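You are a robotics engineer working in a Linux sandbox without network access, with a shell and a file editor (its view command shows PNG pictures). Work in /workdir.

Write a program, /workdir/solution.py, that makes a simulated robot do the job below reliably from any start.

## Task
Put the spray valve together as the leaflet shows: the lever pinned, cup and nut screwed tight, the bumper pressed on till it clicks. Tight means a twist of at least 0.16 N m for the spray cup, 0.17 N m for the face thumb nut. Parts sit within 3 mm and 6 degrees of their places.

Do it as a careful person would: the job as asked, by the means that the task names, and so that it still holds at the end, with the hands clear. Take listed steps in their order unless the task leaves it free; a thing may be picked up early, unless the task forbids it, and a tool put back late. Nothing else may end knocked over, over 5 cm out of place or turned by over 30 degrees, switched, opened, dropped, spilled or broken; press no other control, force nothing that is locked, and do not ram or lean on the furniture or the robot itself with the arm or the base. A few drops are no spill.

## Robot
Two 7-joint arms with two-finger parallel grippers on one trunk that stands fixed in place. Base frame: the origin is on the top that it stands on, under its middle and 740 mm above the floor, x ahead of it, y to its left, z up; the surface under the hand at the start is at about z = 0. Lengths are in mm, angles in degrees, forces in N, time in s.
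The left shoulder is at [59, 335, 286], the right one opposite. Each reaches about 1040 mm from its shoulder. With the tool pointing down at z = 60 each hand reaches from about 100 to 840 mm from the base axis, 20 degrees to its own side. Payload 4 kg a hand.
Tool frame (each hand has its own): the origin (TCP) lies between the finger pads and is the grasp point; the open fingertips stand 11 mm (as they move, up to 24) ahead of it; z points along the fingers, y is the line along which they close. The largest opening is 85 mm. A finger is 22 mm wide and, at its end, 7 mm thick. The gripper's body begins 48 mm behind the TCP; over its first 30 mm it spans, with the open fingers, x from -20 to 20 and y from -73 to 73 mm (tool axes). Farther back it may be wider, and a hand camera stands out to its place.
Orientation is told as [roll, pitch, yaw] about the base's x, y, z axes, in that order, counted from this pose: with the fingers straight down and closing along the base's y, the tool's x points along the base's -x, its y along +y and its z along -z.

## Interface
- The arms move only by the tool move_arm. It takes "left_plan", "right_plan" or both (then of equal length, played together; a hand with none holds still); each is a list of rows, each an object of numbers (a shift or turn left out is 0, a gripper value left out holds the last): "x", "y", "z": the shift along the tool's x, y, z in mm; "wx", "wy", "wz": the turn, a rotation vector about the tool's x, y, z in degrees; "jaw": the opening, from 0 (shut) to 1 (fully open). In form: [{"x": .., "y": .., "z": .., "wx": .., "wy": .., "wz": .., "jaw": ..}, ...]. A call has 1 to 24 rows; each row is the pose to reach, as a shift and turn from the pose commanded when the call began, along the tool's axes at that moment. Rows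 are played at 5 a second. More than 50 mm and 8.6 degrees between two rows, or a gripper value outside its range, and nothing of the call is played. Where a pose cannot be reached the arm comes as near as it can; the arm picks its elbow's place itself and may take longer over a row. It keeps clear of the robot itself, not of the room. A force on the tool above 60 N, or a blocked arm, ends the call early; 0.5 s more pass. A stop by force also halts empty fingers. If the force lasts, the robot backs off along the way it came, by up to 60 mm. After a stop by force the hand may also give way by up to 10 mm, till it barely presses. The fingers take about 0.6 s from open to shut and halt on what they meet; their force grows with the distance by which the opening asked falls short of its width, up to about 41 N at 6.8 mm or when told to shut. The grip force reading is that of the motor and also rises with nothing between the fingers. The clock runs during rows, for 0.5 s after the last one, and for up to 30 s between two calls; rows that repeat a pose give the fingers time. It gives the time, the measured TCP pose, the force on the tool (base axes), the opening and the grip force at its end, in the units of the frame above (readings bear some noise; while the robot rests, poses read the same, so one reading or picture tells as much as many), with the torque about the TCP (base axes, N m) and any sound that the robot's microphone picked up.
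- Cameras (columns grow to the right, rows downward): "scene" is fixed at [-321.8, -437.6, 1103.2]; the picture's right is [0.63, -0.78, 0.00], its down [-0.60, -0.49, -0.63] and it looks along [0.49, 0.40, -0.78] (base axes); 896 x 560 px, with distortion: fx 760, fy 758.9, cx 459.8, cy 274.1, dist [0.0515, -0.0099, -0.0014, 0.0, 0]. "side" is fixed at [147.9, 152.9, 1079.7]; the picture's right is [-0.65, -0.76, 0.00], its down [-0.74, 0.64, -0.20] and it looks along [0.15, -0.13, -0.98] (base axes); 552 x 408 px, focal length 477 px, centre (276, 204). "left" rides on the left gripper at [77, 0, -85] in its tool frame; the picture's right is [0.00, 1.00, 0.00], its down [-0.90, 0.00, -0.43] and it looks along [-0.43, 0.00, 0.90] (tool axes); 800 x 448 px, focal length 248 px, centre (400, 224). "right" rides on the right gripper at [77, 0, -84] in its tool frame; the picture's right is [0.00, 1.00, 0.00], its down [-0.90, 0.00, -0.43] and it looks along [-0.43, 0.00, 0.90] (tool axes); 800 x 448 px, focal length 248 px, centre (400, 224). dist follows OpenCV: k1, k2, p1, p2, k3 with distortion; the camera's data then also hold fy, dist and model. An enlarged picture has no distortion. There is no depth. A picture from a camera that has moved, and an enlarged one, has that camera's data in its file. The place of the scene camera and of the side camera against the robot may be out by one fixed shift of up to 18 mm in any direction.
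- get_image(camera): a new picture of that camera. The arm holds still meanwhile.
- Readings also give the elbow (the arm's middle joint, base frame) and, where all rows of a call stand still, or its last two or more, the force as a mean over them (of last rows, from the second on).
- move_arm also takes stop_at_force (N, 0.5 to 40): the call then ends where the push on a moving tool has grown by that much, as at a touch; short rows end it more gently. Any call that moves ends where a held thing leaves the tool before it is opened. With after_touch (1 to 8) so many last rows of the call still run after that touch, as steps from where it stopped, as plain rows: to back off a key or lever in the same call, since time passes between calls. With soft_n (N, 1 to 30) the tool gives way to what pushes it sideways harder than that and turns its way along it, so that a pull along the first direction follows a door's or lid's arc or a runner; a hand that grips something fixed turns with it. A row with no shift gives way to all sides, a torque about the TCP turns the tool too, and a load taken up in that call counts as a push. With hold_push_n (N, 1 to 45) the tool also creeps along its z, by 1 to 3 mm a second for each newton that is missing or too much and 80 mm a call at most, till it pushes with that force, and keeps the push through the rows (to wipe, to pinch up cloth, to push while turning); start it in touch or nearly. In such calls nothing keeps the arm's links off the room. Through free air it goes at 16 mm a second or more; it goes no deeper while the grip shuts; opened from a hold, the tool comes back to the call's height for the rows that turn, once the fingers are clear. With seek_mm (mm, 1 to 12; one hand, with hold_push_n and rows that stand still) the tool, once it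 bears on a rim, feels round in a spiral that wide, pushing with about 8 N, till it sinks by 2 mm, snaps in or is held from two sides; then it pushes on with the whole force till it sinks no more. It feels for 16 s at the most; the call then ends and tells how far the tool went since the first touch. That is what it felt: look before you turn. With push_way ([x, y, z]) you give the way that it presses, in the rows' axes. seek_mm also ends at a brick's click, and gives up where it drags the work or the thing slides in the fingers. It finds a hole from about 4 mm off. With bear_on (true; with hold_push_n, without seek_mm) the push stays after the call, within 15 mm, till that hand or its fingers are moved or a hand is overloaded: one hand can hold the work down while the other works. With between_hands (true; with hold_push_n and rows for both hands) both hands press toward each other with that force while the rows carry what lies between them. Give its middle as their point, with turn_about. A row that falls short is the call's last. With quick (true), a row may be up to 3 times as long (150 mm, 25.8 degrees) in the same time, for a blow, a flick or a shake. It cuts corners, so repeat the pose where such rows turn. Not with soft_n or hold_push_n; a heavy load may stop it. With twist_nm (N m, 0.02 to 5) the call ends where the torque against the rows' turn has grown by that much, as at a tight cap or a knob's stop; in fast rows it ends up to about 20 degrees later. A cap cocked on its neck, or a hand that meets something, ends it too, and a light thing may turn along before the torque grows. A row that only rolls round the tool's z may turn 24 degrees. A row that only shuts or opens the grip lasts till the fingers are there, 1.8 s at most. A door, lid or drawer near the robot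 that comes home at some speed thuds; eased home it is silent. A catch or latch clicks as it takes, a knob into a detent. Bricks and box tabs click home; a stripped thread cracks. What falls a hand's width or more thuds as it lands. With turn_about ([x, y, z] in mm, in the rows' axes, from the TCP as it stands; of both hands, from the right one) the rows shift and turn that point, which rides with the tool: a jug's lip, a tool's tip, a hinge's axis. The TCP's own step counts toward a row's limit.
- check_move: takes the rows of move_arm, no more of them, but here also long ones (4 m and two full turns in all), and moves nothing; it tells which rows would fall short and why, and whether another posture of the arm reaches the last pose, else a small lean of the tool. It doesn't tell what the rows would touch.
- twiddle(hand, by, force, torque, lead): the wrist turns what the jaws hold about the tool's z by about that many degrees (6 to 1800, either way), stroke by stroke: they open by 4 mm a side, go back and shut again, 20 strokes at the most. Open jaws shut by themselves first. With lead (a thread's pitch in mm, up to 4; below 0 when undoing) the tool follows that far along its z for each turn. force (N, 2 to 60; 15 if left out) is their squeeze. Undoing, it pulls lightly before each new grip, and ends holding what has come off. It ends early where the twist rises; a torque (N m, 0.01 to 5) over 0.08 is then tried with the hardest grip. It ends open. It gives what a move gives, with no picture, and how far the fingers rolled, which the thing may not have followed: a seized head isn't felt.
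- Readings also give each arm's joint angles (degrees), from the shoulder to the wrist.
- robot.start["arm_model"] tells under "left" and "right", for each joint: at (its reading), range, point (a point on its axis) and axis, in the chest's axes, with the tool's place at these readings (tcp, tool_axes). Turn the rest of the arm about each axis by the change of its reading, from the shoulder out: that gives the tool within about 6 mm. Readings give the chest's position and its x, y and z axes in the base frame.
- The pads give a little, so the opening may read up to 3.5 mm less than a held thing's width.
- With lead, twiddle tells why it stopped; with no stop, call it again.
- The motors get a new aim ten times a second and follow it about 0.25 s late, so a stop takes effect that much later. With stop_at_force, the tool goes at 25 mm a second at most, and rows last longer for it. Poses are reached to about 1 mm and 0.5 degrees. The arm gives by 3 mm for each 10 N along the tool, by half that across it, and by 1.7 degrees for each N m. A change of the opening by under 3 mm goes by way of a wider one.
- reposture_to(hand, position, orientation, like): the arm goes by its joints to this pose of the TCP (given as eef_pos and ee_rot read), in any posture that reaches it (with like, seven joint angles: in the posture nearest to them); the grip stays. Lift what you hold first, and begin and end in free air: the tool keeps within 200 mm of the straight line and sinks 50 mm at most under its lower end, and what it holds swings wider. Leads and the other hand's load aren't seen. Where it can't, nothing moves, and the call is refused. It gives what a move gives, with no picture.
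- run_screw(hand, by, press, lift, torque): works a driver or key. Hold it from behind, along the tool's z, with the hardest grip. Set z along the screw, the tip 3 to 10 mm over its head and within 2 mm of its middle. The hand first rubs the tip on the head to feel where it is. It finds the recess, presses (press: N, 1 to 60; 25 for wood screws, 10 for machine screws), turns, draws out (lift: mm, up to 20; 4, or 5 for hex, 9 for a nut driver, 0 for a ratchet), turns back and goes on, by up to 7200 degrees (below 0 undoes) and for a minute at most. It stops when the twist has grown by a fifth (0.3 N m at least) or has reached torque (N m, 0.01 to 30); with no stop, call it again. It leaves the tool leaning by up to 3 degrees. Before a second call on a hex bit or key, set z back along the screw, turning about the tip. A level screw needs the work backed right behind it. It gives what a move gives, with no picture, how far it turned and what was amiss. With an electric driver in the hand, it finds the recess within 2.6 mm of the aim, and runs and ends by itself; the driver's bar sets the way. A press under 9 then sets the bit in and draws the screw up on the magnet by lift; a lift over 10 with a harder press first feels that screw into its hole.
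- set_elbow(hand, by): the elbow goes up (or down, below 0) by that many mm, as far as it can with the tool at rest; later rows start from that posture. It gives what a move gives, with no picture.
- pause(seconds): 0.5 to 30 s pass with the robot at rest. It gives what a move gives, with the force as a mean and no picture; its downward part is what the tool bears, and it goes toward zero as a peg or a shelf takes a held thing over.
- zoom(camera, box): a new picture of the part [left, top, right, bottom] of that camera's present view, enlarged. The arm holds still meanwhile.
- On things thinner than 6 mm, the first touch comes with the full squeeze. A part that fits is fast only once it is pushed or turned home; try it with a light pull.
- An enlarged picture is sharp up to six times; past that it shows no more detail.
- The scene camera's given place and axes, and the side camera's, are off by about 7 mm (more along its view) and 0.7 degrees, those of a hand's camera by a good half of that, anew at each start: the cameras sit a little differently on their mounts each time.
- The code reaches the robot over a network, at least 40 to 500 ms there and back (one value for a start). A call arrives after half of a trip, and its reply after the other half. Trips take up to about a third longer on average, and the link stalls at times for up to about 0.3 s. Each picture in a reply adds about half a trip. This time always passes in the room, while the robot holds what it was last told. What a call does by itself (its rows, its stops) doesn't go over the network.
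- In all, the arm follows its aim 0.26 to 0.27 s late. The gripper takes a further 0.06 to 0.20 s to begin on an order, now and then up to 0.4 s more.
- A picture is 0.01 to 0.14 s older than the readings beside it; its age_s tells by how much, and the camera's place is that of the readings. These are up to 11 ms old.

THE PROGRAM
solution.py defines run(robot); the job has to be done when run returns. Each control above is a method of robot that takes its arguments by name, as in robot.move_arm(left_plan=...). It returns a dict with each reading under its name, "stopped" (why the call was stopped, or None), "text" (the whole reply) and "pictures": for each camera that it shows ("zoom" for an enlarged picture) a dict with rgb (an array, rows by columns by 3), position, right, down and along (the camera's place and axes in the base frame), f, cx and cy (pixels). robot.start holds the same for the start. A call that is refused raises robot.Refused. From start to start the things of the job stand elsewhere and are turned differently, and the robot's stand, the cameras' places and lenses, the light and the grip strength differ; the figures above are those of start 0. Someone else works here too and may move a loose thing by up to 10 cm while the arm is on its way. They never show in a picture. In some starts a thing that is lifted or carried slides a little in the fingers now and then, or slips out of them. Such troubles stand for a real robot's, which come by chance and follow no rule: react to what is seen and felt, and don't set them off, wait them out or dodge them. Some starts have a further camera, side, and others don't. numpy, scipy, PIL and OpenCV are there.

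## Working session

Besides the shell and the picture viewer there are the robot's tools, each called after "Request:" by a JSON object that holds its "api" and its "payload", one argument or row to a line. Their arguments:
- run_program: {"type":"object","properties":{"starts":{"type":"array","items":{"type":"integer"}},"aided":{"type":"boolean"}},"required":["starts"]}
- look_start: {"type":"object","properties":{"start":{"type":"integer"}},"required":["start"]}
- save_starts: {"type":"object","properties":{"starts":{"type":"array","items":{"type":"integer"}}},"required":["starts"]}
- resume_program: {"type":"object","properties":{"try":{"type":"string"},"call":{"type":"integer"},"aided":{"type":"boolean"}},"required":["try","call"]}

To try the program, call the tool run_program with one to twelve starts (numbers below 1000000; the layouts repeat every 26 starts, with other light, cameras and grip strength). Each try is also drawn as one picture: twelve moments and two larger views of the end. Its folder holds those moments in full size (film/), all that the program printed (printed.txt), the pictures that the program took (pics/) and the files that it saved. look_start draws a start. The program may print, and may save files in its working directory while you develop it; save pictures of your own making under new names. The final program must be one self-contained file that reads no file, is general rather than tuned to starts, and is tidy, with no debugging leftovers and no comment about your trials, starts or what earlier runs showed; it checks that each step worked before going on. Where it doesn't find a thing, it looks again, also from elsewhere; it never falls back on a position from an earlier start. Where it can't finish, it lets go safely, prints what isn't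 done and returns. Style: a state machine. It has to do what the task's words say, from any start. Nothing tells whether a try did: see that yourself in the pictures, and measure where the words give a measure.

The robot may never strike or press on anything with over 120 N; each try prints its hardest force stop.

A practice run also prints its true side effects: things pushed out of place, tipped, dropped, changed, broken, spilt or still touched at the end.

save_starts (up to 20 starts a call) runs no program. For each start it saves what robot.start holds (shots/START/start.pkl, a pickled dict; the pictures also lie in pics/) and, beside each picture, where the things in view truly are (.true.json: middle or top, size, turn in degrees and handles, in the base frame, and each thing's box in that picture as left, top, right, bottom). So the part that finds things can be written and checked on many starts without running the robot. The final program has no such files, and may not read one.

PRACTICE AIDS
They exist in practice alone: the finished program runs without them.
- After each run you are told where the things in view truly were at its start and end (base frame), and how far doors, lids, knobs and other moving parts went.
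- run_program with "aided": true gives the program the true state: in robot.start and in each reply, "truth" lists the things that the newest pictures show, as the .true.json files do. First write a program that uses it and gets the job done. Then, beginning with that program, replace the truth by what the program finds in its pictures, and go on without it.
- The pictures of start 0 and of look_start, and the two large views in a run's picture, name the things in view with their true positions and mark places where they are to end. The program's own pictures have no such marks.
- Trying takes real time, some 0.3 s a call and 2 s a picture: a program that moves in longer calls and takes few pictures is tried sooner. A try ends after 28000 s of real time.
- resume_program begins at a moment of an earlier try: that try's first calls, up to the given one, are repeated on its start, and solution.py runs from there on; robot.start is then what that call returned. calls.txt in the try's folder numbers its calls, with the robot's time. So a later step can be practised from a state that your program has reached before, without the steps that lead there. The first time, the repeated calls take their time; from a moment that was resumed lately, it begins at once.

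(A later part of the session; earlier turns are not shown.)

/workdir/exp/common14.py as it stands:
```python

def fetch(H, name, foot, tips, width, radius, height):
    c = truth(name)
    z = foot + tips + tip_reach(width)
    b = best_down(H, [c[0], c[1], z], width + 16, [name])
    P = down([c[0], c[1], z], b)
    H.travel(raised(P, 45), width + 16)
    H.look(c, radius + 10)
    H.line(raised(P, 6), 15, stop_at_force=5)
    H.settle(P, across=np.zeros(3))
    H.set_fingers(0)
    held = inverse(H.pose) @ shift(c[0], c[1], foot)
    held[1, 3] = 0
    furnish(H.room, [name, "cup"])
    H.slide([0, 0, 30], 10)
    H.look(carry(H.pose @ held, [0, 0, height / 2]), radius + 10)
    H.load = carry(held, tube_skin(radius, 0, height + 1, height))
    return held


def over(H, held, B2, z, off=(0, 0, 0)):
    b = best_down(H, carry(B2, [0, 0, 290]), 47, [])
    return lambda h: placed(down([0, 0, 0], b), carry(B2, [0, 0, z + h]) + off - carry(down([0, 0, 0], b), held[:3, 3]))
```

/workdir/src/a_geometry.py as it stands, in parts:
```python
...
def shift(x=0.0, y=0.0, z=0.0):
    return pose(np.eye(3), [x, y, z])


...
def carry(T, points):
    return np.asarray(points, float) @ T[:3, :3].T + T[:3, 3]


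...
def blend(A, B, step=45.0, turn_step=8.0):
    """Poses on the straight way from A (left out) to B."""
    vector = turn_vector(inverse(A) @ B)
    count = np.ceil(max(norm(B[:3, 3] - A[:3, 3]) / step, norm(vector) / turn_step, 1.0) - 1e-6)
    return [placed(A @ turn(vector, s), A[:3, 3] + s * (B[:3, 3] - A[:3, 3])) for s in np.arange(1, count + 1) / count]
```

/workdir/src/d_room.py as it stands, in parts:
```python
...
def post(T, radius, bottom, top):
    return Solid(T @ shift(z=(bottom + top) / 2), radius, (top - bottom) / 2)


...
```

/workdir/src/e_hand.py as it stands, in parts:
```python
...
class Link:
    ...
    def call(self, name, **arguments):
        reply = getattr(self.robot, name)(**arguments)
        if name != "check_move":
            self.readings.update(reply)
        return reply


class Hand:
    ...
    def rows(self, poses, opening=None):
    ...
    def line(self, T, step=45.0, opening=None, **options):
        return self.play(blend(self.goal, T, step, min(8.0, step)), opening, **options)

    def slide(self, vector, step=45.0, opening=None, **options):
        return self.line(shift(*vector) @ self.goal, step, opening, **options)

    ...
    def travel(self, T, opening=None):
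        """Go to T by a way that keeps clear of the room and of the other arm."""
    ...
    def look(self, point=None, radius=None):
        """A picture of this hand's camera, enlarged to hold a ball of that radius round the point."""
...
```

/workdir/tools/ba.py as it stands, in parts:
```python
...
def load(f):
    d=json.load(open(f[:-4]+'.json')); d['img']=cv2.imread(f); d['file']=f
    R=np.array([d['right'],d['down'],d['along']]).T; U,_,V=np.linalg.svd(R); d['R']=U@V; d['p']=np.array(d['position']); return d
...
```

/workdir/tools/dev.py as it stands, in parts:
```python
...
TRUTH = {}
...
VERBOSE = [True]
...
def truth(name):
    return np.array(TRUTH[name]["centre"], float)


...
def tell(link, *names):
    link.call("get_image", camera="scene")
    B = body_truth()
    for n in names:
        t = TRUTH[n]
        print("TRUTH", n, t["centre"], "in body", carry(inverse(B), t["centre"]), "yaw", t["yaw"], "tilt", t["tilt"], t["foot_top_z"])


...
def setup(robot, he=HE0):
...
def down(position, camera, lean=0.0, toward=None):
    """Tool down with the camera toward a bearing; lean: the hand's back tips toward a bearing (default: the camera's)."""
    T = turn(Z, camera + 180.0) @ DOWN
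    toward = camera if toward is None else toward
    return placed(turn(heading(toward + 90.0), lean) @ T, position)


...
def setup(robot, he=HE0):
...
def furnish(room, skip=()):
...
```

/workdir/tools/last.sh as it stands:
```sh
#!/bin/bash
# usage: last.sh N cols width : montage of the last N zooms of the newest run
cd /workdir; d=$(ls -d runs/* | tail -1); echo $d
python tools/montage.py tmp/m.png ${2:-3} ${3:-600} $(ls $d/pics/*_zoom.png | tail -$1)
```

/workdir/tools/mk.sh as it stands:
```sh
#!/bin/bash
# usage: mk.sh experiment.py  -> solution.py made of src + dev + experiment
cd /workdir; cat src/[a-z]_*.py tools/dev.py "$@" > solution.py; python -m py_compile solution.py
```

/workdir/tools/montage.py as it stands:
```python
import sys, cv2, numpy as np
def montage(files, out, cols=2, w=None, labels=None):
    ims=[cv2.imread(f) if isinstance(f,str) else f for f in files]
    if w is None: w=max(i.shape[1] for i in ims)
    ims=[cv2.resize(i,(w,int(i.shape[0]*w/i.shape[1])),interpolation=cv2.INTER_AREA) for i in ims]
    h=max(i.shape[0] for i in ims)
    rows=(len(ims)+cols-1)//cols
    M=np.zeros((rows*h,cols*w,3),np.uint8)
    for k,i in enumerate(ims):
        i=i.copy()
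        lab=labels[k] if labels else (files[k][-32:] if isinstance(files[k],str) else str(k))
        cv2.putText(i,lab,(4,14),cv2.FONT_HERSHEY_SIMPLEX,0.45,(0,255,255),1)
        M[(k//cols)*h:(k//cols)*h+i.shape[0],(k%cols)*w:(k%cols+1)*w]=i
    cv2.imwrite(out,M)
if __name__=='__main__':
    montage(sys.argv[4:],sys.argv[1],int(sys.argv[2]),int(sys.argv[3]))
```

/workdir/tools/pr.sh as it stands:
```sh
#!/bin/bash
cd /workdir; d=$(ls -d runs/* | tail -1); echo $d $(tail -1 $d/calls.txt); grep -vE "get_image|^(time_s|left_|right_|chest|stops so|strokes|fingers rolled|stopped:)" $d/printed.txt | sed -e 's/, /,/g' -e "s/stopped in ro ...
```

Request:
{"api": "resume_program", "payload": {
  "try": "033_start0",
  "call": 472,
  "aided": true
}}

```text
start 0: the program ran to its end; ended at 764 s after 41 calls; force stops 0; side effects: sprayer nut is still touched; picture: runs/034_start0/film.png
truly, at the start (base frame, mm): spray valve body middle [421.0, 144.0, 90.0], turned 163.0 degrees; hold-open ring middle [414.0, 519.0, 15.0], turned -91.0 degrees; valve cartridge middle [291.0, 403.0, 19.0], turned -1.0 degrees; squeeze lever middle [358.0, -79.0, 20.0], turned -90.0 degrees; pivot pin middle [299.0, 510.0, 18.0], turned -91.0 degrees; mesh strainer middle [502.0, 287.0, 7.0], turned 71.0 degrees; flow restrictor middle [541.0, 225.0, 5.0], turned 80.0 degrees; face gasket middle [380.0, -190.0, 15.0], turned -90.0 degrees; spray face middle [261.0, 35.0, 6.0], turned -53.0 degrees; spray cup middle [274.0, -230.0, 27.0], turned -7.0 degrees; face thumb nut middle [490.0, -33.0, 12.0], turned -107.0 degrees; rubber bumper middle [510.0, 381.0, 15.0], turned -46.0 degrees; spray valve leaflet middle [672.0, 149.0, 133.0], turned -90.0 degrees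; grey parts tray middle [390.0, -135.0, 7.0], turned -90.0 degrees; grey parts tray middle [383.0, 459.0, 9.0], turned -91.0 degrees
truly, at the end (base frame, mm): spray valve body middle [330.0, 127.0, 90.0], turned 0.0 degrees; hold-open ring middle [329.0, 126.0, 22.0], turned -125.0 degrees; valve cartridge middle [353.0, 126.0, 130.0], turned 173.0 degrees; squeeze lever middle [377.0, 126.0, 104.0], turned 0.0 degrees; pivot pin middle [368.0, 120.0, 158.0], turned 0.0 degrees; spray face middle [330.0, 127.0, 198.0], turned 50.0 degrees; spray cup middle [330.0, 127.0, 191.0], turned 37.0 degrees; face thumb nut middle [330.0, 127.0, 212.0], turned -124.0 degrees; rubber bumper middle [475.0, 472.0, 15.0], turned -41.0 degrees; grey parts tray middle [390.0, -135.0, 7.0], turned -90.0 degrees; spray valve leaflet middle [672.0, 149.0, 133.0], turned -90.0 degrees; grey parts tray middle [353.0, 469.0, 9.0], turned -91.0 degrees
.5s)
#19 mv l1  p=[509.7, 379.9, 30.8] r=[-0.1, 0.0, -105.2] F=[0.5, 0.1, 0.8] M=[0.0, -0.03, 0.02] w=75.2 g=0 q=[7, 42, 21, 105, -24, 36, -46] t=748 (0.5s)
#20 mv l1  p=[513.2, 380.4, 36.7] r=[0.6, 0.4, -105.3] F=[2.0, -1.2, 9.9] M=[0.1, -0.12, -0.03] w=0.0 g=32 q=[8, 41, 21, 105, -24, 36, -46] t=750 (1.5s)
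#21 mv l3  p=[510.3, 381.1, 62.0] r=[0.0, 0.1, -105.3] F=[0.6, 0.7, 0.1] M=[0.03, -0.02, -0.03] w=0.0 g=33 q=[9, 39, 23, 104, -22, 40, -48] t=751 (1.2s)
#22 zoom left
#23 rp l  p=[330.8, 126.3, 331.1] r=[0.0, 0.0, -165.3] F=[0.5, -0.5, 0.2] M=[-0.02, -0.01, 0.0] w=0.0 g=33 q=[38, 4, 2, 97, 0, 78, -51] t=754 (2.5s)
#24 rp l  p=[331.2, 126.1, 280.5] r=[-0.1, -0.1, -165.2] F=[0.3, 0.2, 0.4] M=[0.01, 0.01, -0.01] w=0.0 g=32 q=[38, 6, 1, 104, 0, 68, -51] t=756 (1.0s)
#25 mv l5  p=[331.1, 127.2, 243.6] r=[0.0, -0.1, -165.3] F=[-7.0, 3.7, 23.1] M=[0.09, 0.16, 0.03] w=0.0 g=31 q=[37, 8, 1, 109, 0, 61, -50] t=757 (2.1s)
#26 zoom left
#27 zoom right
#28 mv l4 {'stop_at_force': 8} p=[330.9, 127.2, 243.6] r=[-0.1, -0.1, -165.2] F=[-0.6, 1.3, 1.2] M=[0.01, 0.02, 0.04] w=0.0 g=33 q=[37, 8, 1, 109, 0, 61, -51] t=759 (3.2s) STOP: stopped in row 4 (left hand): the force on the tool changed by as much as was asked
#29 zoom right
#30 get_image scene
TRUTH bumper [475.0, 472.0, 15.0] in body [145. 345.  15.] yaw -41.0 tilt 0 [4.0, 26.0]
#31 mv l4 {'stop_at_force': 8} p=[331.3, 126.9, 243.6] r=[-0.1, -0.1, -165.2] F=[-0.8, -0.2, 0.7] M=[0.0, -0.04, 0.0] w=0.0 g=33 q=[37, 8, 1, 109, 0, 61, -51] t=760 (2.9s) STOP: stopped in row 4 (left hand): the force on the tool changed by as much as was asked
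#32 zoom right
#33 get_image scene
TRUTH bumper [475.0, 472.0, 15.0] in body [145. 345.  15.] yaw -41.0 tilt 0 [4.0, 26.0]
#34 mv l4 {'stop_at_force': 8} p=[331.3, 126.9, 243.6] r=[-0.1, -0.1, -165.2] F=[0.6, -0.7, 0.2] M=[0.01, -0.01, 0.01] w=0.0 g=33 q=[37, 8, 1, 109, 0, 61, -51] t=762 (2.6s) STOP: stopped in row 4 (left hand): the force on the tool changed by as much as was asked
#35 zoom right
#36 get_image scene
TRUTH bumper [475.0, 472.0, 15.0] in body [145. 345.  15.] yaw -41.0 tilt 0 [4.0, 26.0]
#37 mv l4 {'stop_at_force': 8} p=[331.3, 126.9, 243.6] r=[-0.1, -0.1, -165.2] F=[-0.1, -0.6, 0.4] M=[-0.07, 0.01, 0.0] w=0.0 g=33 q=[37, 8, 1, 109, 0, 61, -51] t=763 (3.6s) STOP: stopped in row 4 (left hand): the force on the tool changed by as much as was asked
#38 zoom right
#39 get_image scene
TRUTH bumper [475.0, 472.0, 15.0] in body [145. 345.  15.] yaw -41.0 tilt 0 [4.0, 26.0]
```

```bash
cd /workdir && tools/pr.sh 70 230 ; tools/last.sh 10 4 480
```

```text
runs/034_start0 513 763.5 s get_image
TRUTH body [330.0,127.0,90.0] in body [ 0.  0. 90.] yaw 0.0 tilt 0 [0.0,180.0]
#2 mv r3  p=[329.0,126.8,234.2] r=[0.3,-0.2,-44.5] F=[0.7,0.2,0.4] M=[-0.01,0.0,-0.02] w=40.1 g=0 q=[29,47,-64,73,42,83,45] t=655 (1.1s)
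#3 twiddle r {'by': 1080,'lead': 1.1,'torque': 0.25} p=[330.5,126.3,232.8] r=[0.0,0.5,130.6] F=[-0.2,0.5,-0.1] M=[-0.01,0.04,0.01] w=36.9 g=0 q=[68,33,15,74,-8,73,-102] t=728 (112.2s) STOP: the twist at the wrist rose to the torqu
    TEXT: fingers rolled: 951.0 | strokes: 7 | stopped: the twist at the wrist rose to the torque asked for
TRUTH nut [330.0,127.0,212.0] in body [  0.   0. 212.] yaw -124.0 tilt 0 [204.0,220.0]
TRUTH face [330.0,127.0,198.0] in body [  0.   0. 198.] yaw 50.0 tilt 0 [193.0,204.0]
TRUTH gasket [331.0,127.0,190.0] in body [  1.   0. 190.] yaw -28.0 tilt 0 [187.0,193.0]
TRUTH cup [330.0,127.0,191.0] in body [  0.   0. 191.] yaw 37.0 tilt 0 [168.0,214.0]
TRUTH body [330.0,127.0,90.0] in body [ 0.  0. 90.] yaw 0.0 tilt 0 [0.0,180.0]
#5 zoom left
#6 mv r2  p=[330.1,126.6,291.7] r=[0.0,0.5,130.6] F=[-0.2,-0.6,-0.5] M=[0.0,0.01,-0.02] w=36.9 g=0 q=[68,31,15,66,-7,82,-102] t=730 (1.0s)
#7 zoom right
#8 rp r  p=[376.2,30.0,331.7] r=[43.0,-37.2,66.2] F=[-0.4,0.7,0.4] M=[0.0,0.0,-0.01] w=36.9 g=0 q=[17,28,0,89,-51,85,-101] t=734 (3.2s)
#9 rp r  p=[376.2,29.3,262.4] r=[43.0,-37.2,66.2] F=[0.4,0.4,0.2] M=[0.01,0.0,0.0] w=36.9 g=0 q=[17,33,0,95,-52,78,-92] t=736 (1.9s)
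#10 mv r1  p=[376.2,29.3,262.4] r=[43.0,-37.2,66.2] F=[0.0,-0.2,-0.4] M=[0.02,-0.02,-0.02] w=85.3 g=0 q=[17,33,0,95,-52,78,-92] t=738 (1.0s)
#11 rp l  p=[510.3,381.0,76.1] r=[-0.1,0.0,-105.1] F=[1.0,-0.5,-0.1] M=[-0.04,0.0,0.01] w=85.3 g=0 q=[9,37,24,103,-21,43,-48] t=741 (3.2s)
#12 mv l1  p=[510.3,381.0,76.1] r=[-0.1,0.0,-105.2] F=[0.2,0.3,-0.4] M=[-0.02,0.03,-0.03] w=75.2 g=0 q=[9,37,24,103,-21,43,-48] t=742 (0.7s)
#13 zoom left
#14 mv l3 {'stop_at_force': 5} p=[508.9,379.8,37.2] r=[-0.1,0.0,-105.2] F=[-0.3,-0.1,0.3] M=[0.01,0.01,-0.03] w=75.2 g=0 q=[8,41,21,105,-24,37,-46] t=744 (1.2s)
#15 mv l1  p=[509.6,379.8,32.2] r=[-0.1,-0.1,-105.2] F=[0.0,-0.8,0.5] M=[0.0,-0.01,-0.03] w=75.2 g=0 q=[7,42,21,105,-24,36,-46] t=745 (0.7s)
#16 mv l1  p=[510.4,380.5,29.8] r=[-0.1,0.0,-105.2] F=[-0.1,0.6,-0.1] M=[-0.04,0.02,-0.02] w=75.2 g=0 q=[7,42,21,105,-24,36,-46] t=746 (0.8s)
#17 mv l1  p=[510.5,380.4,31.0] r=[-0.1,0.0,-105.2] F=[0.1,-0.8,-0.3] M=[0.0,0.01,-0.03] w=75.2 g=0 q=[7,42,21,105,-24,36,-46] t=746 (0.6s)
#18 mv l1  p=[509.9,381.4,30.7] r=[-0.1,0.0,-105.2] F=[0.2,0.3,-0.5] M=[-0.02,-0.03,0.01] w=75.2 g=0 q=[7,42,21,105,-24,36,-46] t=747 (0.5s)
#19 mv l1  p=[509.7,379.9,30.8] r=[-0.1,0.0,-105.2] F=[0.5,0.1,0.8] M=[0.0,-0.03,0.02] w=75.2 g=0 q=[7,42,21,105,-24,36,-46] t=748 (0.5s)
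#20 mv l1  p=[513.2,380.4,36.7] r=[0.6,0.4,-105.3] F=[2.0,-1.2,9.9] M=[0.1,-0.12,-0.03] w=0.0 g=32 q=[8,41,21,105,-24,36,-46] t=750 (1.5s)
#21 mv l3  p=[510.3,381.1,62.0] r=[0.0,0.1,-105.3] F=[0.6,0.7,0.1] M=[0.03,-0.02,-0.03] w=0.0 g=33 q=[9,39,23,104,-22,40,-48] t=751 (1.2s)
#22 zoom left
#23 rp l  p=[330.8,126.3,331.1] r=[0.0,0.0,-165.3] F=[0.5,-0.5,0.2] M=[-0.02,-0.01,0.0] w=0.0 g=33 q=[38,4,2,97,0,78,-51] t=754 (2.5s)
#24 rp l  p=[331.2,126.1,280.5] r=[-0.1,-0.1,-165.2] F=[0.3,0.2,0.4] M=[0.01,0.01,-0.01] w=0.0 g=32 q=[38,6,1,104,0,68,-51] t=756 (1.0s)
#25 mv l5  p=[331.1,127.2,243.6] r=[0.0,-0.1,-165.3] F=[-7.0,3.7,23.1] M=[0.09,0.16,0.03] w=0.0 g=31 q=[37,8,1,109,0,61,-50] t=757 (2.1s)
#26 zoom left
#27 zoom right
#28 mv l4 {'stop_at_force': 8} p=[330.9,127.2,243.6] r=[-0.1,-0.1,-165.2] F=[-0.6,1.3,1.2] M=[0.01,0.02,0.04] w=0.0 g=33 q=[37,8,1,109,0,61,-51] t=759 (3.2s) STOP: row 4 force
#29 zoom right
TRUTH bumper [475.0,472.0,15.0] in body [145. 345.  15.] yaw -41.0 tilt 0 [4.0,26.0]
#31 mv l4 {'stop_at_force': 8} p=[331.3,126.9,243.6] r=[-0.1,-0.1,-165.2] F=[-0.8,-0.2,0.7] M=[0.0,-0.04,0.0] w=0.0 g=33 q=[37,8,1,109,0,61,-51] t=760 (2.9s) STOP: row 4 force
#32 zoom right
TRUTH bumper [475.0,472.0,15.0] in body [145. 345.  15.] yaw -41.0 tilt 0 [4.0,26.0]
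#34 mv l4 {'stop_at_force': 8} p=[331.3,126.9,243.6] r=[-0.1,-0.1,-165.2] F=[0.6,-0.7,0.2] M=[0.01,-0.01,0.01] w=0.0 g=33 q=[37,8,1,109,0,61,-51] t=762 (2.6s) STOP: row 4 force
#35 zoom right
TRUTH bumper [475.0,472.0,15.0] in body [145. 345.  15.] yaw -41.0 tilt 0 [4.0,26.0]
#37 mv l4 {'stop_at_force': 8} p=[331.3,126.9,243.6] r=[-0.1,-0.1,-165.2] F=[-0.1,-0.6,0.4] M=[-0.07,0.01,0.0] w=0.0 g=33 q=[37,8,1,109,0,61,-51] t=763 (3.6s) STOP: row 4 force
#38 zoom right
TRUTH bumper [475.0,472.0,15.0] in body [145. 345.  15.] yaw -41.0 tilt 0 [4.0,26.0]
runs/034_start0
```

View /workdir/tmp/m.png

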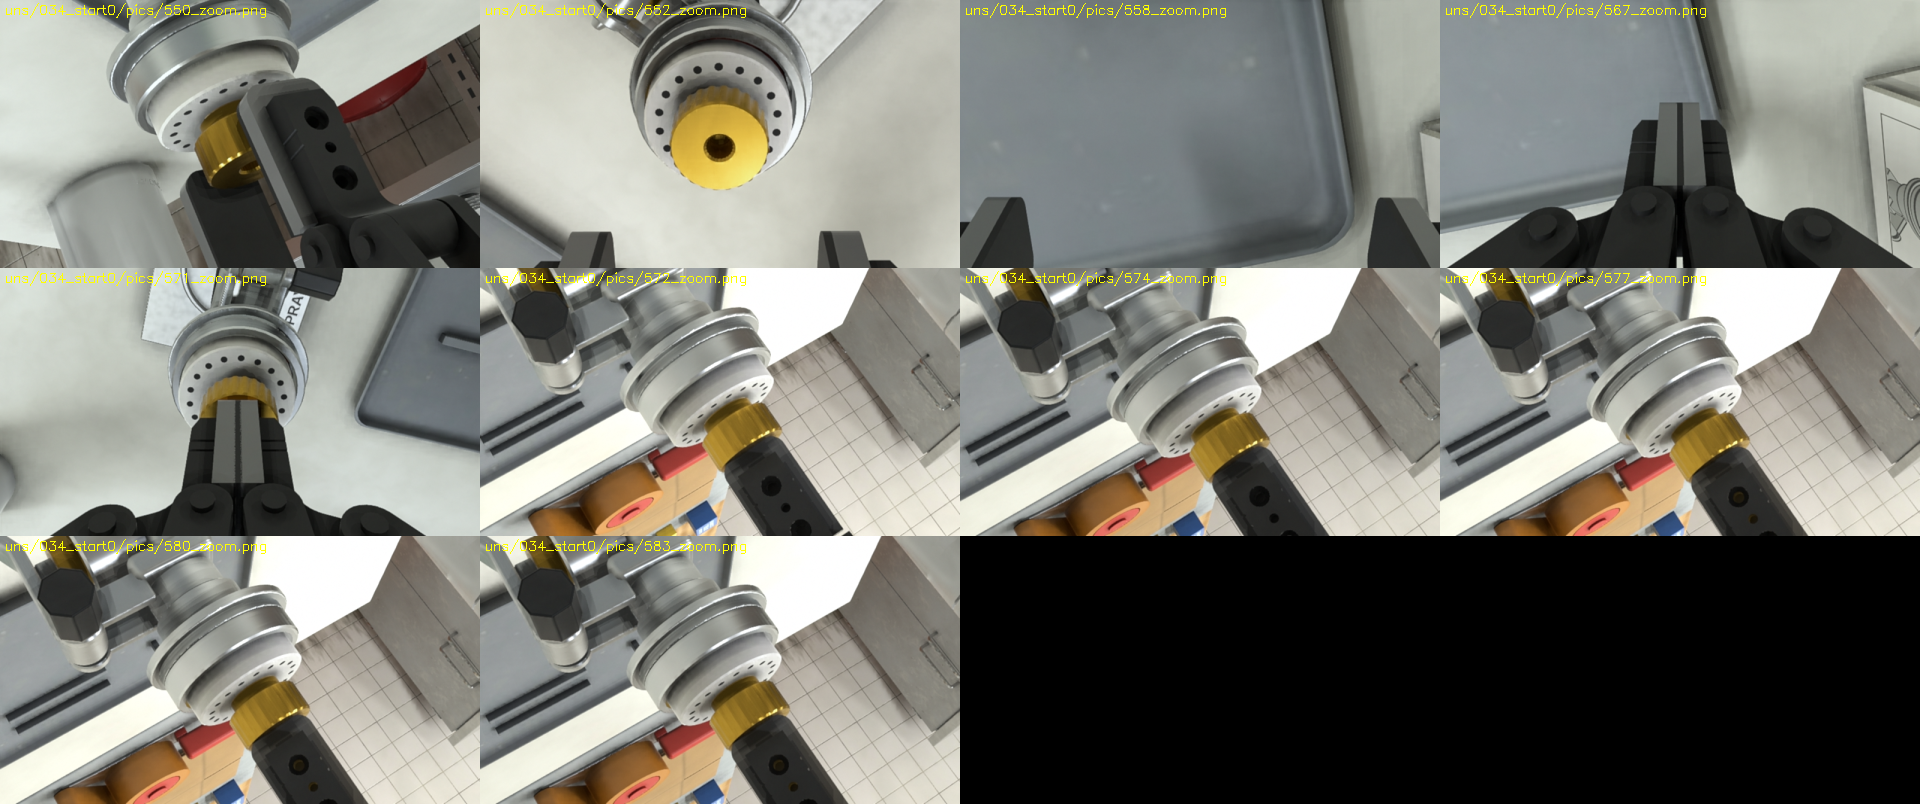

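```bash
cd /workdir && sed -n 484,489p runs/034_start0/calls.txt | tr '\n' ';'; cat exp/common14.py > exp/e18.py && cat >> exp/e18.py <<'EOF'

def run(robot):
    link, L, R = setup(robot)
    B2 = shift(330.3, 126.5)
    L.look()
    tell(link, "bumper")
    furnish(L.room, ["face", "gasket", "cup", "nut"])
    top = carry(B2, [0, 0, 205])
    held = fetch(L, "bumper", 4, 8.0, 59, 29.5, 22)
    L.room.things["cup"] = [post(B2, 27, 168, 204), post(B2, 13, 204, 222)]
    at = over(L, held, B2, 198)
    L.travel(at(50))
    L.line(at(9), 10, stop_at_force=5)
    L.look(top, 45); R.look(top - 5 * Z, 45)
    for k in range(4):
        L.slide([0, 0, -8], 1.5, stop_at_force=8 + 6 * k)
        R.look(top - 10 * Z, 45)
        tell(link, "bumper")
EOF
tools/mk.sh exp/e18.py
```

```text
484 737.5 s move_arm;485 740.9 s reposture_to;486 741.9 s move_arm;487 741.9 s zoom;488 744.1 s move_arm;489 744.9 s move_arm;
```

Request:
{"api": "resume_program", "payload": {
  "try": "034_start0",
  "call": 486,
  "aided": true
}}

```text
start 0: the program ran to its end; ended at 766 s after 32 calls; force stops 0; side effects: sprayer bumper is still touched; picture: runs/035_start0/film.png
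truly, at the start (base frame, mm): spray valve body middle [421.0, 144.0, 90.0], turned 163.0 degrees; hold-open ring middle [414.0, 519.0, 15.0], turned -91.0 degrees; valve cartridge middle [291.0, 403.0, 19.0], turned -1.0 degrees; squeeze lever middle [358.0, -79.0, 20.0], turned -90.0 degrees; pivot pin middle [299.0, 510.0, 18.0], turned -91.0 degrees; mesh strainer middle [502.0, 287.0, 7.0], turned 71.0 degrees; flow restrictor middle [541.0, 225.0, 5.0], turned 80.0 degrees; face gasket middle [380.0, -190.0, 15.0], turned -90.0 degrees; spray face middle [261.0, 35.0, 6.0], turned -53.0 degrees; spray cup middle [274.0, -230.0, 27.0], turned -7.0 degrees; face thumb nut middle [490.0, -33.0, 12.0], turned -107.0 degrees; rubber bumper middle [510.0, 381.0, 15.0], turned -46.0 degrees; spray valve leaflet middle [672.0, 149.0, 133.0], turned -90.0 degrees; grey parts tray middle [390.0, -135.0, 7.0], turned -90.0 degrees; grey parts tray middle [383.0, 459.0, 9.0], turned -91.0 degrees
truly, at the end (base frame, mm): spray valve body middle [330.0, 127.0, 90.0], turned 0.0 degrees; hold-open ring middle [329.0, 126.0, 22.0], turned -125.0 degrees; valve cartridge middle [353.0, 126.0, 130.0], turned 169.0 degrees; squeeze lever middle [377.0, 126.0, 104.0], turned 0.0 degrees; pivot pin middle [368.0, 120.0, 158.0], turned 0.0 degrees; spray face middle [330.0, 127.0, 198.0], turned 50.0 degrees; spray cup middle [330.0, 127.0, 191.0], turned 37.0 degrees; face thumb nut middle [330.0, 127.0, 212.0], turned -124.0 degrees; rubber bumper middle [330.0, 127.0, 195.0], turned -113.0 degrees; grey parts tray middle [390.0, -135.0, 7.0], turned -90.0 degrees; spray valve leaflet middle [672.0, 149.0, 133.0], turned -90.0 degrees; grey parts tray middle [383.0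, 459.0, 9.0], turned -91.0 degrees
1.0] r=[-0.1, -0.1, -90.3] F=[0.1, -0.1, 0.3] M=[0.04, 0.01, -0.02] w=75.1 g=0 q=[-2, 43, 21, 102, -23, 38, -52] t=747 (0.4s)
#9 mv l1  p=[506.1, 461.1, 31.8] r=[-0.1, -0.1, -90.3] F=[0.9, -0.3, 1.1] M=[-0.01, -0.02, 0.0] w=75.1 g=0 q=[-2, 43, 21, 102, -23, 38, -52] t=747 (0.5s)
#10 mv l1  p=[506.2, 460.9, 30.7] r=[-0.1, -0.1, -90.3] F=[0.4, 0.5, 0.0] M=[-0.04, -0.02, 0.03] w=75.1 g=0 q=[-2, 43, 21, 102, -23, 38, -52] t=748 (0.5s)
#11 mv l1  p=[506.0, 461.1, 31.0] r=[-0.1, -0.2, -89.8] F=[0.0, -0.4, -0.5] M=[-0.02, -0.01, 0.01] w=58.9 g=40 q=[-2, 43, 21, 102, -23, 38, -52] t=750 (1.3s)
#12 mv l3  p=[506.3, 461.8, 62.3] r=[-0.1, -0.1, -89.8] F=[-0.4, 0.3, 0.0] M=[0.03, -0.01, -0.02] w=58.9 g=40 q=[-1, 40, 23, 101, -22, 42, -53] t=751 (1.2s)
#13 zoom left
#14 rp l  p=[330.4, 126.5, 314.9] r=[0.0, 0.0, -165.0] F=[0.2, 0.4, -0.2] M=[-0.03, 0.02, 0.0] w=58.9 g=40 q=[37, 4, 1, 100, 0, 75, -51] t=755 (3.3s)
#15 rp l  p=[329.9, 126.5, 274.0] r=[0.0, 0.0, -164.9] F=[-0.1, -0.1, -0.2] M=[0.03, 0.0, -0.04] w=58.9 g=41 q=[37, 6, 1, 106, 0, 67, -51] t=756 (1.0s)
#16 mv l5 {'stop_at_force': 5} p=[330.7, 126.5, 232.5] r=[0.0, 0.0, -164.9] F=[-0.6, -0.4, -0.2] M=[0.02, -0.01, 0.0] w=58.9 g=40 q=[37, 9, 0, 111, 0, 59, -51] t=758 (2.1s)
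#17 zoom left
#18 zoom right
#19 mv l6 {'stop_at_force': 8} p=[329.9, 126.0, 226.2] r=[0.0, 0.0, -164.9] F=[0.2, 0.2, -0.8] M=[0.02, 0.04, -0.01] w=58.9 g=40 q=[37, 9, 0, 112, 0, 58, -51] t=760 (1.6s)
#20 zoom right
#21 get_image scene
TRUTH bumper [330.0, 126.0, 210.0] in body [  0.  -1. 210.] yaw -114.0 tilt 0 [199.0, 221.0]
#22 mv l6 {'stop_at_force': 14} p=[329.2, 126.4, 218.0] r=[0.0, 0.0, -164.9] F=[0.2, -0.1, -0.8] M=[-0.03, 0.02, -0.01] w=58.4 g=41 q=[37, 10, 0, 113, 0, 56, -51] t=762 (2.9s)
#23 zoom right
#24 get_image scene
TRUTH bumper [329.0, 127.0, 202.0] in body [ -1.   0. 202.] yaw -114.0 tilt 5 [187.0, 216.0]
#25 mv l6 {'stop_at_force': 20} p=[330.7, 126.5, 211.8] r=[0.0, -0.1, -164.9] F=[-0.8, 0.4, 3.9] M=[0.02, 0.14, -0.01] w=58.4 g=41 q=[37, 10, 0, 113, 0, 55, -51] t=764 (2.8s)
#26 zoom right
#27 get_image scene
TRUTH bumper [330.0, 126.0, 196.0] in body [  0.  -1. 196.] yaw -113.0 tilt 2 [183.0, 209.0]
#28 mv l6 {'stop_at_force': 26} p=[330.6, 126.5, 210.7] r=[0.0, 0.0, -165.0] F=[-5.3, 3.6, 21.6] M=[0.18, 0.17, -0.05] w=58.4 g=40 q=[37, 10, 0, 113, 0, 55, -51] t=766 (3.1s)
    TEXT: heard: snap
#29 zoom right
#30 get_image scene
TRUTH bumper [330.0, 127.0, 195.0] in body [  0.   0. 195.] yaw -113.0 tilt 0 [184.0, 206.0]
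```

```bash
cd /workdir && tools/pr.sh 70 230 | tail -22; tools/last.sh 8 4 480
```

```text
#10 mv l1  p=[506.2,460.9,30.7] r=[-0.1,-0.1,-90.3] F=[0.4,0.5,0.0] M=[-0.04,-0.02,0.03] w=75.1 g=0 q=[-2,43,21,102,-23,38,-52] t=748 (0.5s)
#11 mv l1  p=[506.0,461.1,31.0] r=[-0.1,-0.2,-89.8] F=[0.0,-0.4,-0.5] M=[-0.02,-0.01,0.01] w=58.9 g=40 q=[-2,43,21,102,-23,38,-52] t=750 (1.3s)
#12 mv l3  p=[506.3,461.8,62.3] r=[-0.1,-0.1,-89.8] F=[-0.4,0.3,0.0] M=[0.03,-0.01,-0.02] w=58.9 g=40 q=[-1,40,23,101,-22,42,-53] t=751 (1.2s)
#13 zoom left
#14 rp l  p=[330.4,126.5,314.9] r=[0.0,0.0,-165.0] F=[0.2,0.4,-0.2] M=[-0.03,0.02,0.0] w=58.9 g=40 q=[37,4,1,100,0,75,-51] t=755 (3.3s)
#15 rp l  p=[329.9,126.5,274.0] r=[0.0,0.0,-164.9] F=[-0.1,-0.1,-0.2] M=[0.03,0.0,-0.04] w=58.9 g=41 q=[37,6,1,106,0,67,-51] t=756 (1.0s)
#16 mv l5 {'stop_at_force': 5} p=[330.7,126.5,232.5] r=[0.0,0.0,-164.9] F=[-0.6,-0.4,-0.2] M=[0.02,-0.01,0.0] w=58.9 g=40 q=[37,9,0,111,0,59,-51] t=758 (2.1s)
#17 zoom left
#18 zoom right
#19 mv l6 {'stop_at_force': 8} p=[329.9,126.0,226.2] r=[0.0,0.0,-164.9] F=[0.2,0.2,-0.8] M=[0.02,0.04,-0.01] w=58.9 g=40 q=[37,9,0,112,0,58,-51] t=760 (1.6s)
#20 zoom right
TRUTH bumper [330.0,126.0,210.0] in body [  0.  -1. 210.] yaw -114.0 tilt 0 [199.0,221.0]
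#22 mv l6 {'stop_at_force': 14} p=[329.2,126.4,218.0] r=[0.0,0.0,-164.9] F=[0.2,-0.1,-0.8] M=[-0.03,0.02,-0.01] w=58.4 g=41 q=[37,10,0,113,0,56,-51] t=762 (2.9s)
#23 zoom right
TRUTH bumper [329.0,127.0,202.0] in body [ -1.   0. 202.] yaw -114.0 tilt 5 [187.0,216.0]
#25 mv l6 {'stop_at_force': 20} p=[330.7,126.5,211.8] r=[0.0,-0.1,-164.9] F=[-0.8,0.4,3.9] M=[0.02,0.14,-0.01] w=58.4 g=41 q=[37,10,0,113,0,55,-51] t=764 (2.8s)
#26 zoom right
TRUTH bumper [330.0,126.0,196.0] in body [  0.  -1. 196.] yaw -113.0 tilt 2 [183.0,209.0]
#28 mv l6 {'stop_at_force': 26} p=[330.6,126.5,210.7] r=[0.0,0.0,-165.0] F=[-5.3,3.6,21.6] M=[0.18,0.17,-0.05] w=58.4 g=40 q=[37,10,0,113,0,55,-51] t=766 (3.1s)
    TEXT: heard: snap
#29 zoom right
TRUTH bumper [330.0,127.0,195.0] in body [  0.   0. 195.] yaw -113.0 tilt 0 [184.0,206.0]
runs/035_start0
```

View /workdir/tmp/m.png

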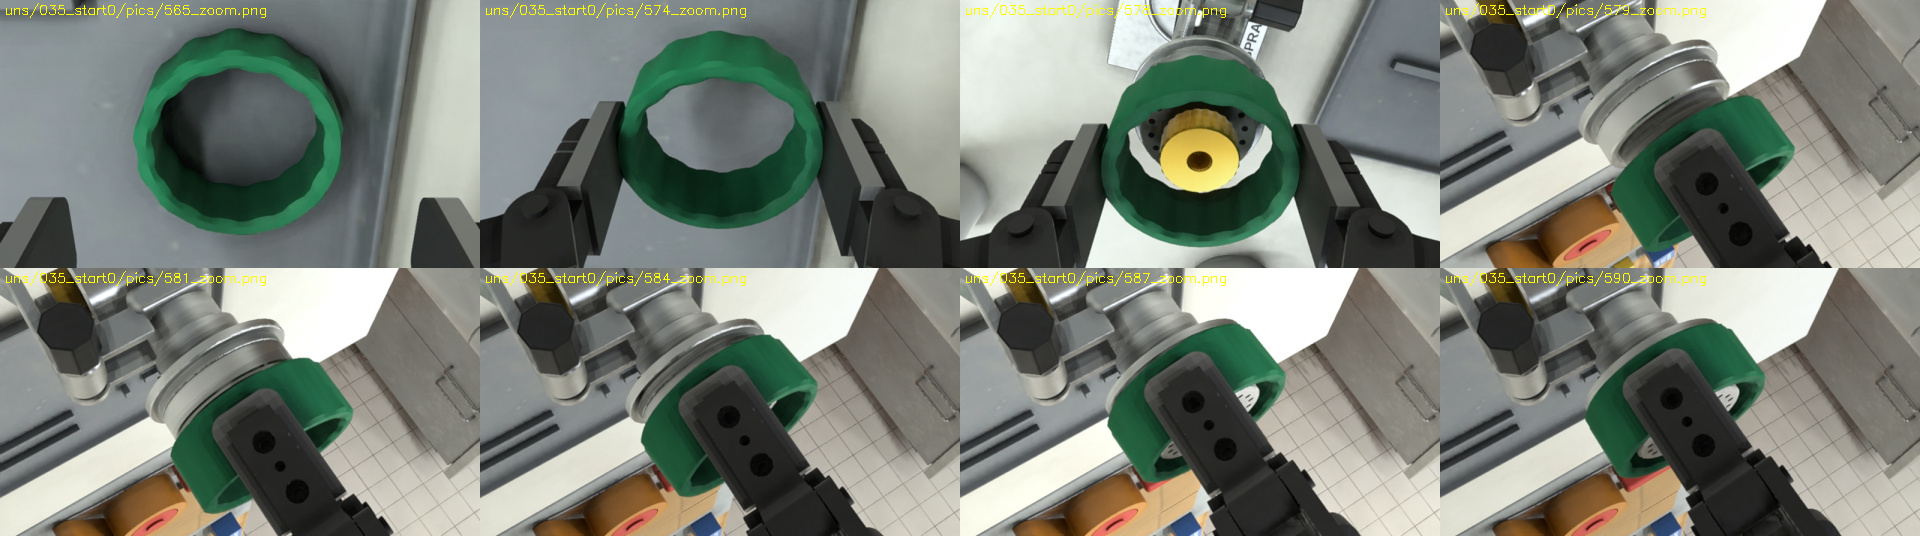

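```bash
cd /workdir && cat tools/L.py && python - <<'EOF'
import pickle, json, glob, numpy as np
for n in range(13):
    s=pickle.load(open(f'shots/{n}/start.pkl','rb'))
    T={}
    for f in glob.glob(f'shots/{n}/pics/*.true.json'):
        d=json.load(open(f))
        d=d if isinstance(d,list) else d.get('things',d)
        for t in d: T[t['name'].split()[-1]+('L' if t['name'].endswith('tray') and t['size'][2]>15 else '')]=t
    print(n, s['chest position'], s['left_eef_pos'], s['right_eef_pos'], s['left_ee_rot'], s['right_ee_rot'])
    print('   ', ' '.join('%s(%d,%d,%d)'%(k[:4],t['centre'][0],t['centre'][1],t['foot_top_z'][0]) for k,t in sorted(T.items()) if k in ('strainer','restrictor','face','cup','nut','bumper','body','leaflet')), 'leaf yaw',T['leaflet']['yaw'])
EOF
```

```text
import glob,pickle,json,sys,os
sys.path.insert(0,'/workdir/tools')
exec(''.join(open(f).read() for f in sorted(glob.glob('/workdir/src/[a-z]_*.py')))+open('/workdir/tools/dev.py').read())
from montage import montage
_d=pickle.load(open('/workdir/shots/0/start.pkl','rb'))
LK={h:Linkage(_d['arm_model'][h],np.array(_d['chest position']),h) for h in('left','right')}
def he(v): return placed(turn(np.array(v[3:])),v[:3])
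def loadview(f,corr=np.eye(4)):
    d=json.load(open(f[:-4]+'.json')); d['rgb']=cv2.imread(f)[...,::-1]; v=View(d,corr); v.tool=v.given@inverse(MOUNT); v.file=f; return v
def dots(v,pts,col=(0,0,255),img=None,r=10):
    im=v.rgb[...,::-1].copy() if img is None else img
    for p in v.project(pts).reshape(-1,2):
        if np.all(np.abs(p)<5000): cv2.circle(im,tuple((p*16).round().astype(int).tolist()),r,col,-1,cv2.LINE_AA,4)
    return im
def overlay(shape,T,v,scenery=(),col=(0,0,255),img=None,spacing=None,r=14):
    p=contour(shape,T,v,spacing or 7/scale_at(v,T[:3,3]),[*scenery,*fingers_in(v)])[0]
    return dots(v,carry(T,p),col,img,r)
def sheet(ims,cols=2,w=900,out='/workdir/tmp/m.png'):
    ims=[cv2.resize(i,(w,int(w*0.56)),interpolation=cv2.INTER_AREA) for i in ims]
    while len(ims)%cols: ims.append(np.zeros_like(ims[0]))
    cv2.imwrite(out,np.vstack([np.hstack(ims[i:i+cols]) for i in range(0,len(ims),cols)]))
def V(run,n,side,opening=None,kind='zoom'):
    v=loadview(glob.glob('/workdir/runs/%03d_*/pics/%03d_%s.png'%(run,n,kind))[0],he(HE0[side])); v.opening=opening; return v
def tune(make,p0,jobs,names=None,steps=(0.6,0.4,0.25,0.2,0.15),prior=1.0):
    """jobs: list of (views, pose function of p, scenery); make(p)->shape. Least squares on all of p."""
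    p=np.array(p0,float)
    E={id(v):Edges(v,1.2) for vs,_,_ in jobs for v in vs}
    for slack in steps:
        A,Ob,Me,W=[],[],[],[]
        shapes=[make(p+0.02*e) for e in np.eye(len(p))]; sh=make(p)
        for vs,pf,sc in jobs:
            T=pf(p)
            for v in vs:
                s=scale_at(v,T[:3,3]); 
                pts,d,w,idx=contour(sh,T,v,4/s,[*sc,*fingers_in(v)])
                if len(pts)<3: continue
                px,n=normals_of(v,carry(T,pts),d@T[:3,:3].T); s=np.median([scale_at(v,q) for q in carry(T,pts)[::5]])
                J=[]
                for k,sk in enumerate(shapes):
                    Tk=pf(p+0.02*np.eye(len(p))[k]); rows=[]
                    for piece in sk:
                        for st,_ in piece.edges(carry(piece.inverse@inverse(Tk),v.eye),0.15):
                            rows.append(np.hstack([carry(piece.pose,st[:,:3]),st[:,3:]@piece.pose[:3,:3].T]))
                    q=np.zeros_like(pts)
                    for e in np.unique(idx):
                        m=idx==e; R=rows[min(e,len(rows)-1)]
                        j=((pts[m][:,None]-R[:,:3])**2).sum(2).argmin(1); a=R[j,:3]; t=R[j,3:]
                        q[m]=a+t*((pts[m]-a)*t).sum(1,keepdims=True)
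                    J.append(q if k<0 else ((v.project(carry(Tk,q))-px)*n).sum(1)/0.02/s)
                o,me=E[id(v)].across(px,n,30)
                A.append(np.array(J).T); Ob.append(o/s); Me.append(me); W.append(w)
        A,Ob,Me,W=map(np.concatenate,(A,Ob,Me,W)); st=np.zeros(len(p)); ea=np.arange(len(A))
        for _ in range(8):
            pl=Me*np.exp(-0.5*((Ob-(A@st)[:,None])/slack)**2); b=pl.argmax(1); w=pl[ea,b]*W
            st=np.linalg.solve(A.T@(A*w[:,None])+prior*np.eye(len(p)),A.T@(w*Ob[ea,b])-prior*(p-p0))
        p+=st
    print('support %.2f'%(w.sum()/W.sum()),' '.join('%s=%.2f'%(n,x) for n,x in zip(names or range(len(p)),p)))
    return p
class Fake:
    class Refused(Exception): pass
def fake(n=0):
    rb=Fake(); rb.start=pickle.load(open('/workdir/shots/%d/start.pkl'%n,'rb'))
    link,L,R=_plain_setup(rb); TRUTH.clear()
    for f in glob.glob('/workdir/shots/%d/pics/*.true.json'%n): _note_truth({'truth':json.load(open(f))['things']})
    furnish(L.room); return link,L,R
0 [-0.1, -0.1, 285.7] [487.5, 239.8, 310.7] [425.6, -173.6, 350.4] [0.0, 0.0, 0.0] [0.0, 0.0, 0.0]
    body(421,144,0) bump(510,381,4) cup(274,-230,4) face(261,35,0) leaf(672,149,0) nut(490,-33,4) rest(541,225,0) stra(502,287,0) leaf yaw -90.0
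1 [-0.1, -0.0, 285.9] [449.0, 98.4, 278.7] [456.0, -296.3, 353.2] [0.0, 0.0, 0.0] [0.0, -0.1, 0.0]
    body(236,-71,0) bump(420,-52,0) cup(460,-189,0) face(196,-229,0) leaf(625,-90,0) nut(476,-498,4) rest(215,309,4) stra(295,397,0) leaf yaw -90.0
2 [0.0, -0.1, 285.6] [387.5, 248.3, 367.0] [367.9, -78.7, 364.2] [0.0, -0.1, 0.1] [0.0, 0.0, 0.0]
    body(215,94,0) bump(363,159,0) cup(230,-68,0) face(379,20,0) leaf(573,47,0) nut(373,-346,4) rest(363,256,4) stra(-5,287,0) leaf yaw -90.0
3 [0.2, -0.1, 285.9] [407.0, 214.2, 342.4] [414.8, -198.8, 367.7] [0.0, 0.0, 0.0] [0.1, -0.1, 0.0]
    body(396,88,0) bump(397,248,0) cup(473,-186,4) face(256,-173,4) leaf(672,120,0) nut(492,-26,0) rest(260,215,0) stra(287,139,0) leaf yaw -90.0
4 [0.2, -0.1, 285.9] [473.8, 266.3, 345.0] [361.3, -104.8, 368.0] [0.0, -0.1, 0.0] [0.0, 0.0, 0.0]
    body(308,110,0) bump(443,118,0) cup(155,-60,0) face(279,-339,0) leaf(625,110,0) nut(426,-1,0) rest(170,123,0) stra(167,433,4) leaf yaw -90.0
5 [0.0, -0.1, 285.7] [539.1, 67.0, 308.8] [450.2, -369.2, 301.7] [0.0, 0.0, 0.0] [0.0, -0.1, 0.1]
    body(321,-44,0) bump(407,260,4) cup(168,-311,0) face(519,11,0) leaf(675,-40,0) nut(252,-180,0) rest(537,307,0) stra(360,107,0) leaf yaw -90.0
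6 [-0.1, -0.0, 285.7] [476.8, 260.6, 269.5] [426.9, -170.9, 268.8] [0.0, 0.0, 0.0] [0.0, 0.0, 0.0]
    body(249,106,0) bump(418,183,0) cup(195,-270,4) face(451,14,0) leaf(625,110,0) nut(261,-45,0) rest(174,292,4) stra(531,400,0) leaf yaw -90.0
7 [-0.1, 0.1, 285.7] [459.2, -23.9, 378.2] [435.0, -443.2, 268.5] [0.0, 0.0, 0.0] [0.0, 0.0, 0.1]
    body(163,-68,0) bump(436,-54,0) cup(483,-407,4) face(426,-172,0) leaf(625,-40,0) nut(251,-448,4) rest(379,216,4) stra(257,202,4) leaf yaw -90.0
8 [-0.1, -0.1, 285.9] [444.3, 118.1, 272.4] [497.2, -220.1, 296.3] [0.0, 0.0, 0.0] [0.1, -0.1, 0.0]
    body(495,14,0) bump(302,-4,0) cup(291,-170,0) face(526,-184,0) leaf(675,-40,0) nut(352,-100,0) rest(522,298,4) stra(196,165,0) leaf yaw -90.0
9 [-0.0, 0.0, 285.9] [355.1, 124.1, 363.8] [477.9, -258.6, 272.6] [0.0, 0.0, 0.0] [0.0, 0.0, 0.0]
    body(282,35,0) bump(524,386,4) cup(478,-345,4) face(469,-44,0) leaf(675,10,0) nut(464,83,0) rest(408,446,0) stra(503,27,0) leaf yaw -90.0
10 [-0.0, 0.0, 285.8] [427.1, 169.9, 295.7] [428.2, -168.1, 350.0] [0.0, 0.0, 0.0] [0.1, -0.1, 0.0]
    body(397,96,0) bump(438,318,4) cup(247,-212,4) face(310,-359,0) leaf(604,192,0) nut(144,116,0) rest(190,191,0) stra(218,282,4) leaf yaw -91.0
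11 [0.1, -0.2, 286.0] [417.0, 193.9, 307.1] [361.0, -105.2, 363.8] [0.0, 0.0, 0.0] [0.0, 0.0, 0.0]
    body(309,59,0) bump(502,79,0) cup(208,-95,-1) face(532,-235,4) leaf(675,60,0) nut(456,-142,4) rest(108,220,0) stra(291,237,4) leaf yaw -90.0
12 [-0.1, 0.1, 285.7] [426.3, 172.4, 320.0] [426.9, -170.8, 351.3] [0.0, 0.0, 0.0] [0.0, 0.0, 0.0]
    body(468,110,0) bump(358,284,0) cup(241,-243,4) face(300,67,0) leaf(675,160,0) nut(514,-132,4) rest(258,226,0) stra(299,154,0) leaf yaw -90.0
```

```bash
cd /workdir && cat > exp/e19.py <<'EOF'

import json
def run(robot):
    t0 = _time.time()
    link, L, R = setup(robot, None)
    VERBOSE[0] = False
    log = []
    def zoom(H, box, tag):
        r = link.call("zoom", camera=H.side, box=box)
        log.append((tag, H.side, H.opening))
    def both(poses, opening):
        n = max(len(blend(H.goal, T)) for H, T in zip((L, R), poses))
        plans = {}
        for H, T in zip((L, R), poses):
            path = blend(H.goal, T)
            plans[H.side + "_plan"] = H.rows(path + path[-1:] * (n - len(path)), opening)
        link.call("move_arm", **plans)
        for H, T in zip((L, R), poses): H.aim = shift(*-H.bias) @ T
    y0 = truth("leaflet")[1]
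    for H in (L, R): zoom(H, [215, 240, 585, 447], "finger")
    both([L.goal, R.goal], 40)
    for H in (L, R): zoom(H, [290, 250, 510, 373], "finger")
    both([L.goal, R.goal], 0)
    for H in (L, R): zoom(H, [290, 250, 510, 373], "finger")
    both([down([300, 230, 470], 180), down([300, -230, 470], 180)], 85)
    for H in (L, R):
        zoom(H, [215, 240, 585, 447], "finger")
        link.call("get_image", camera=H.side); log.append(("wide", H.side, H.opening))
        for u in (160, 400):
            for v in (0, 130):
                zoom(H, [u, v, u + 240, v + 135], "tile")
    link.call("get_image", camera="scene"); log.append(("scene", "scene", 0))
    json.dump({"log": log, "truth": TRUTH}, open("log.json", "w"))
    print("real", _time.time() - t0, _time.time(), link.readings["time_s"])
EOF
tools/mk.sh exp/e19.py
```

```text
(no output)
```

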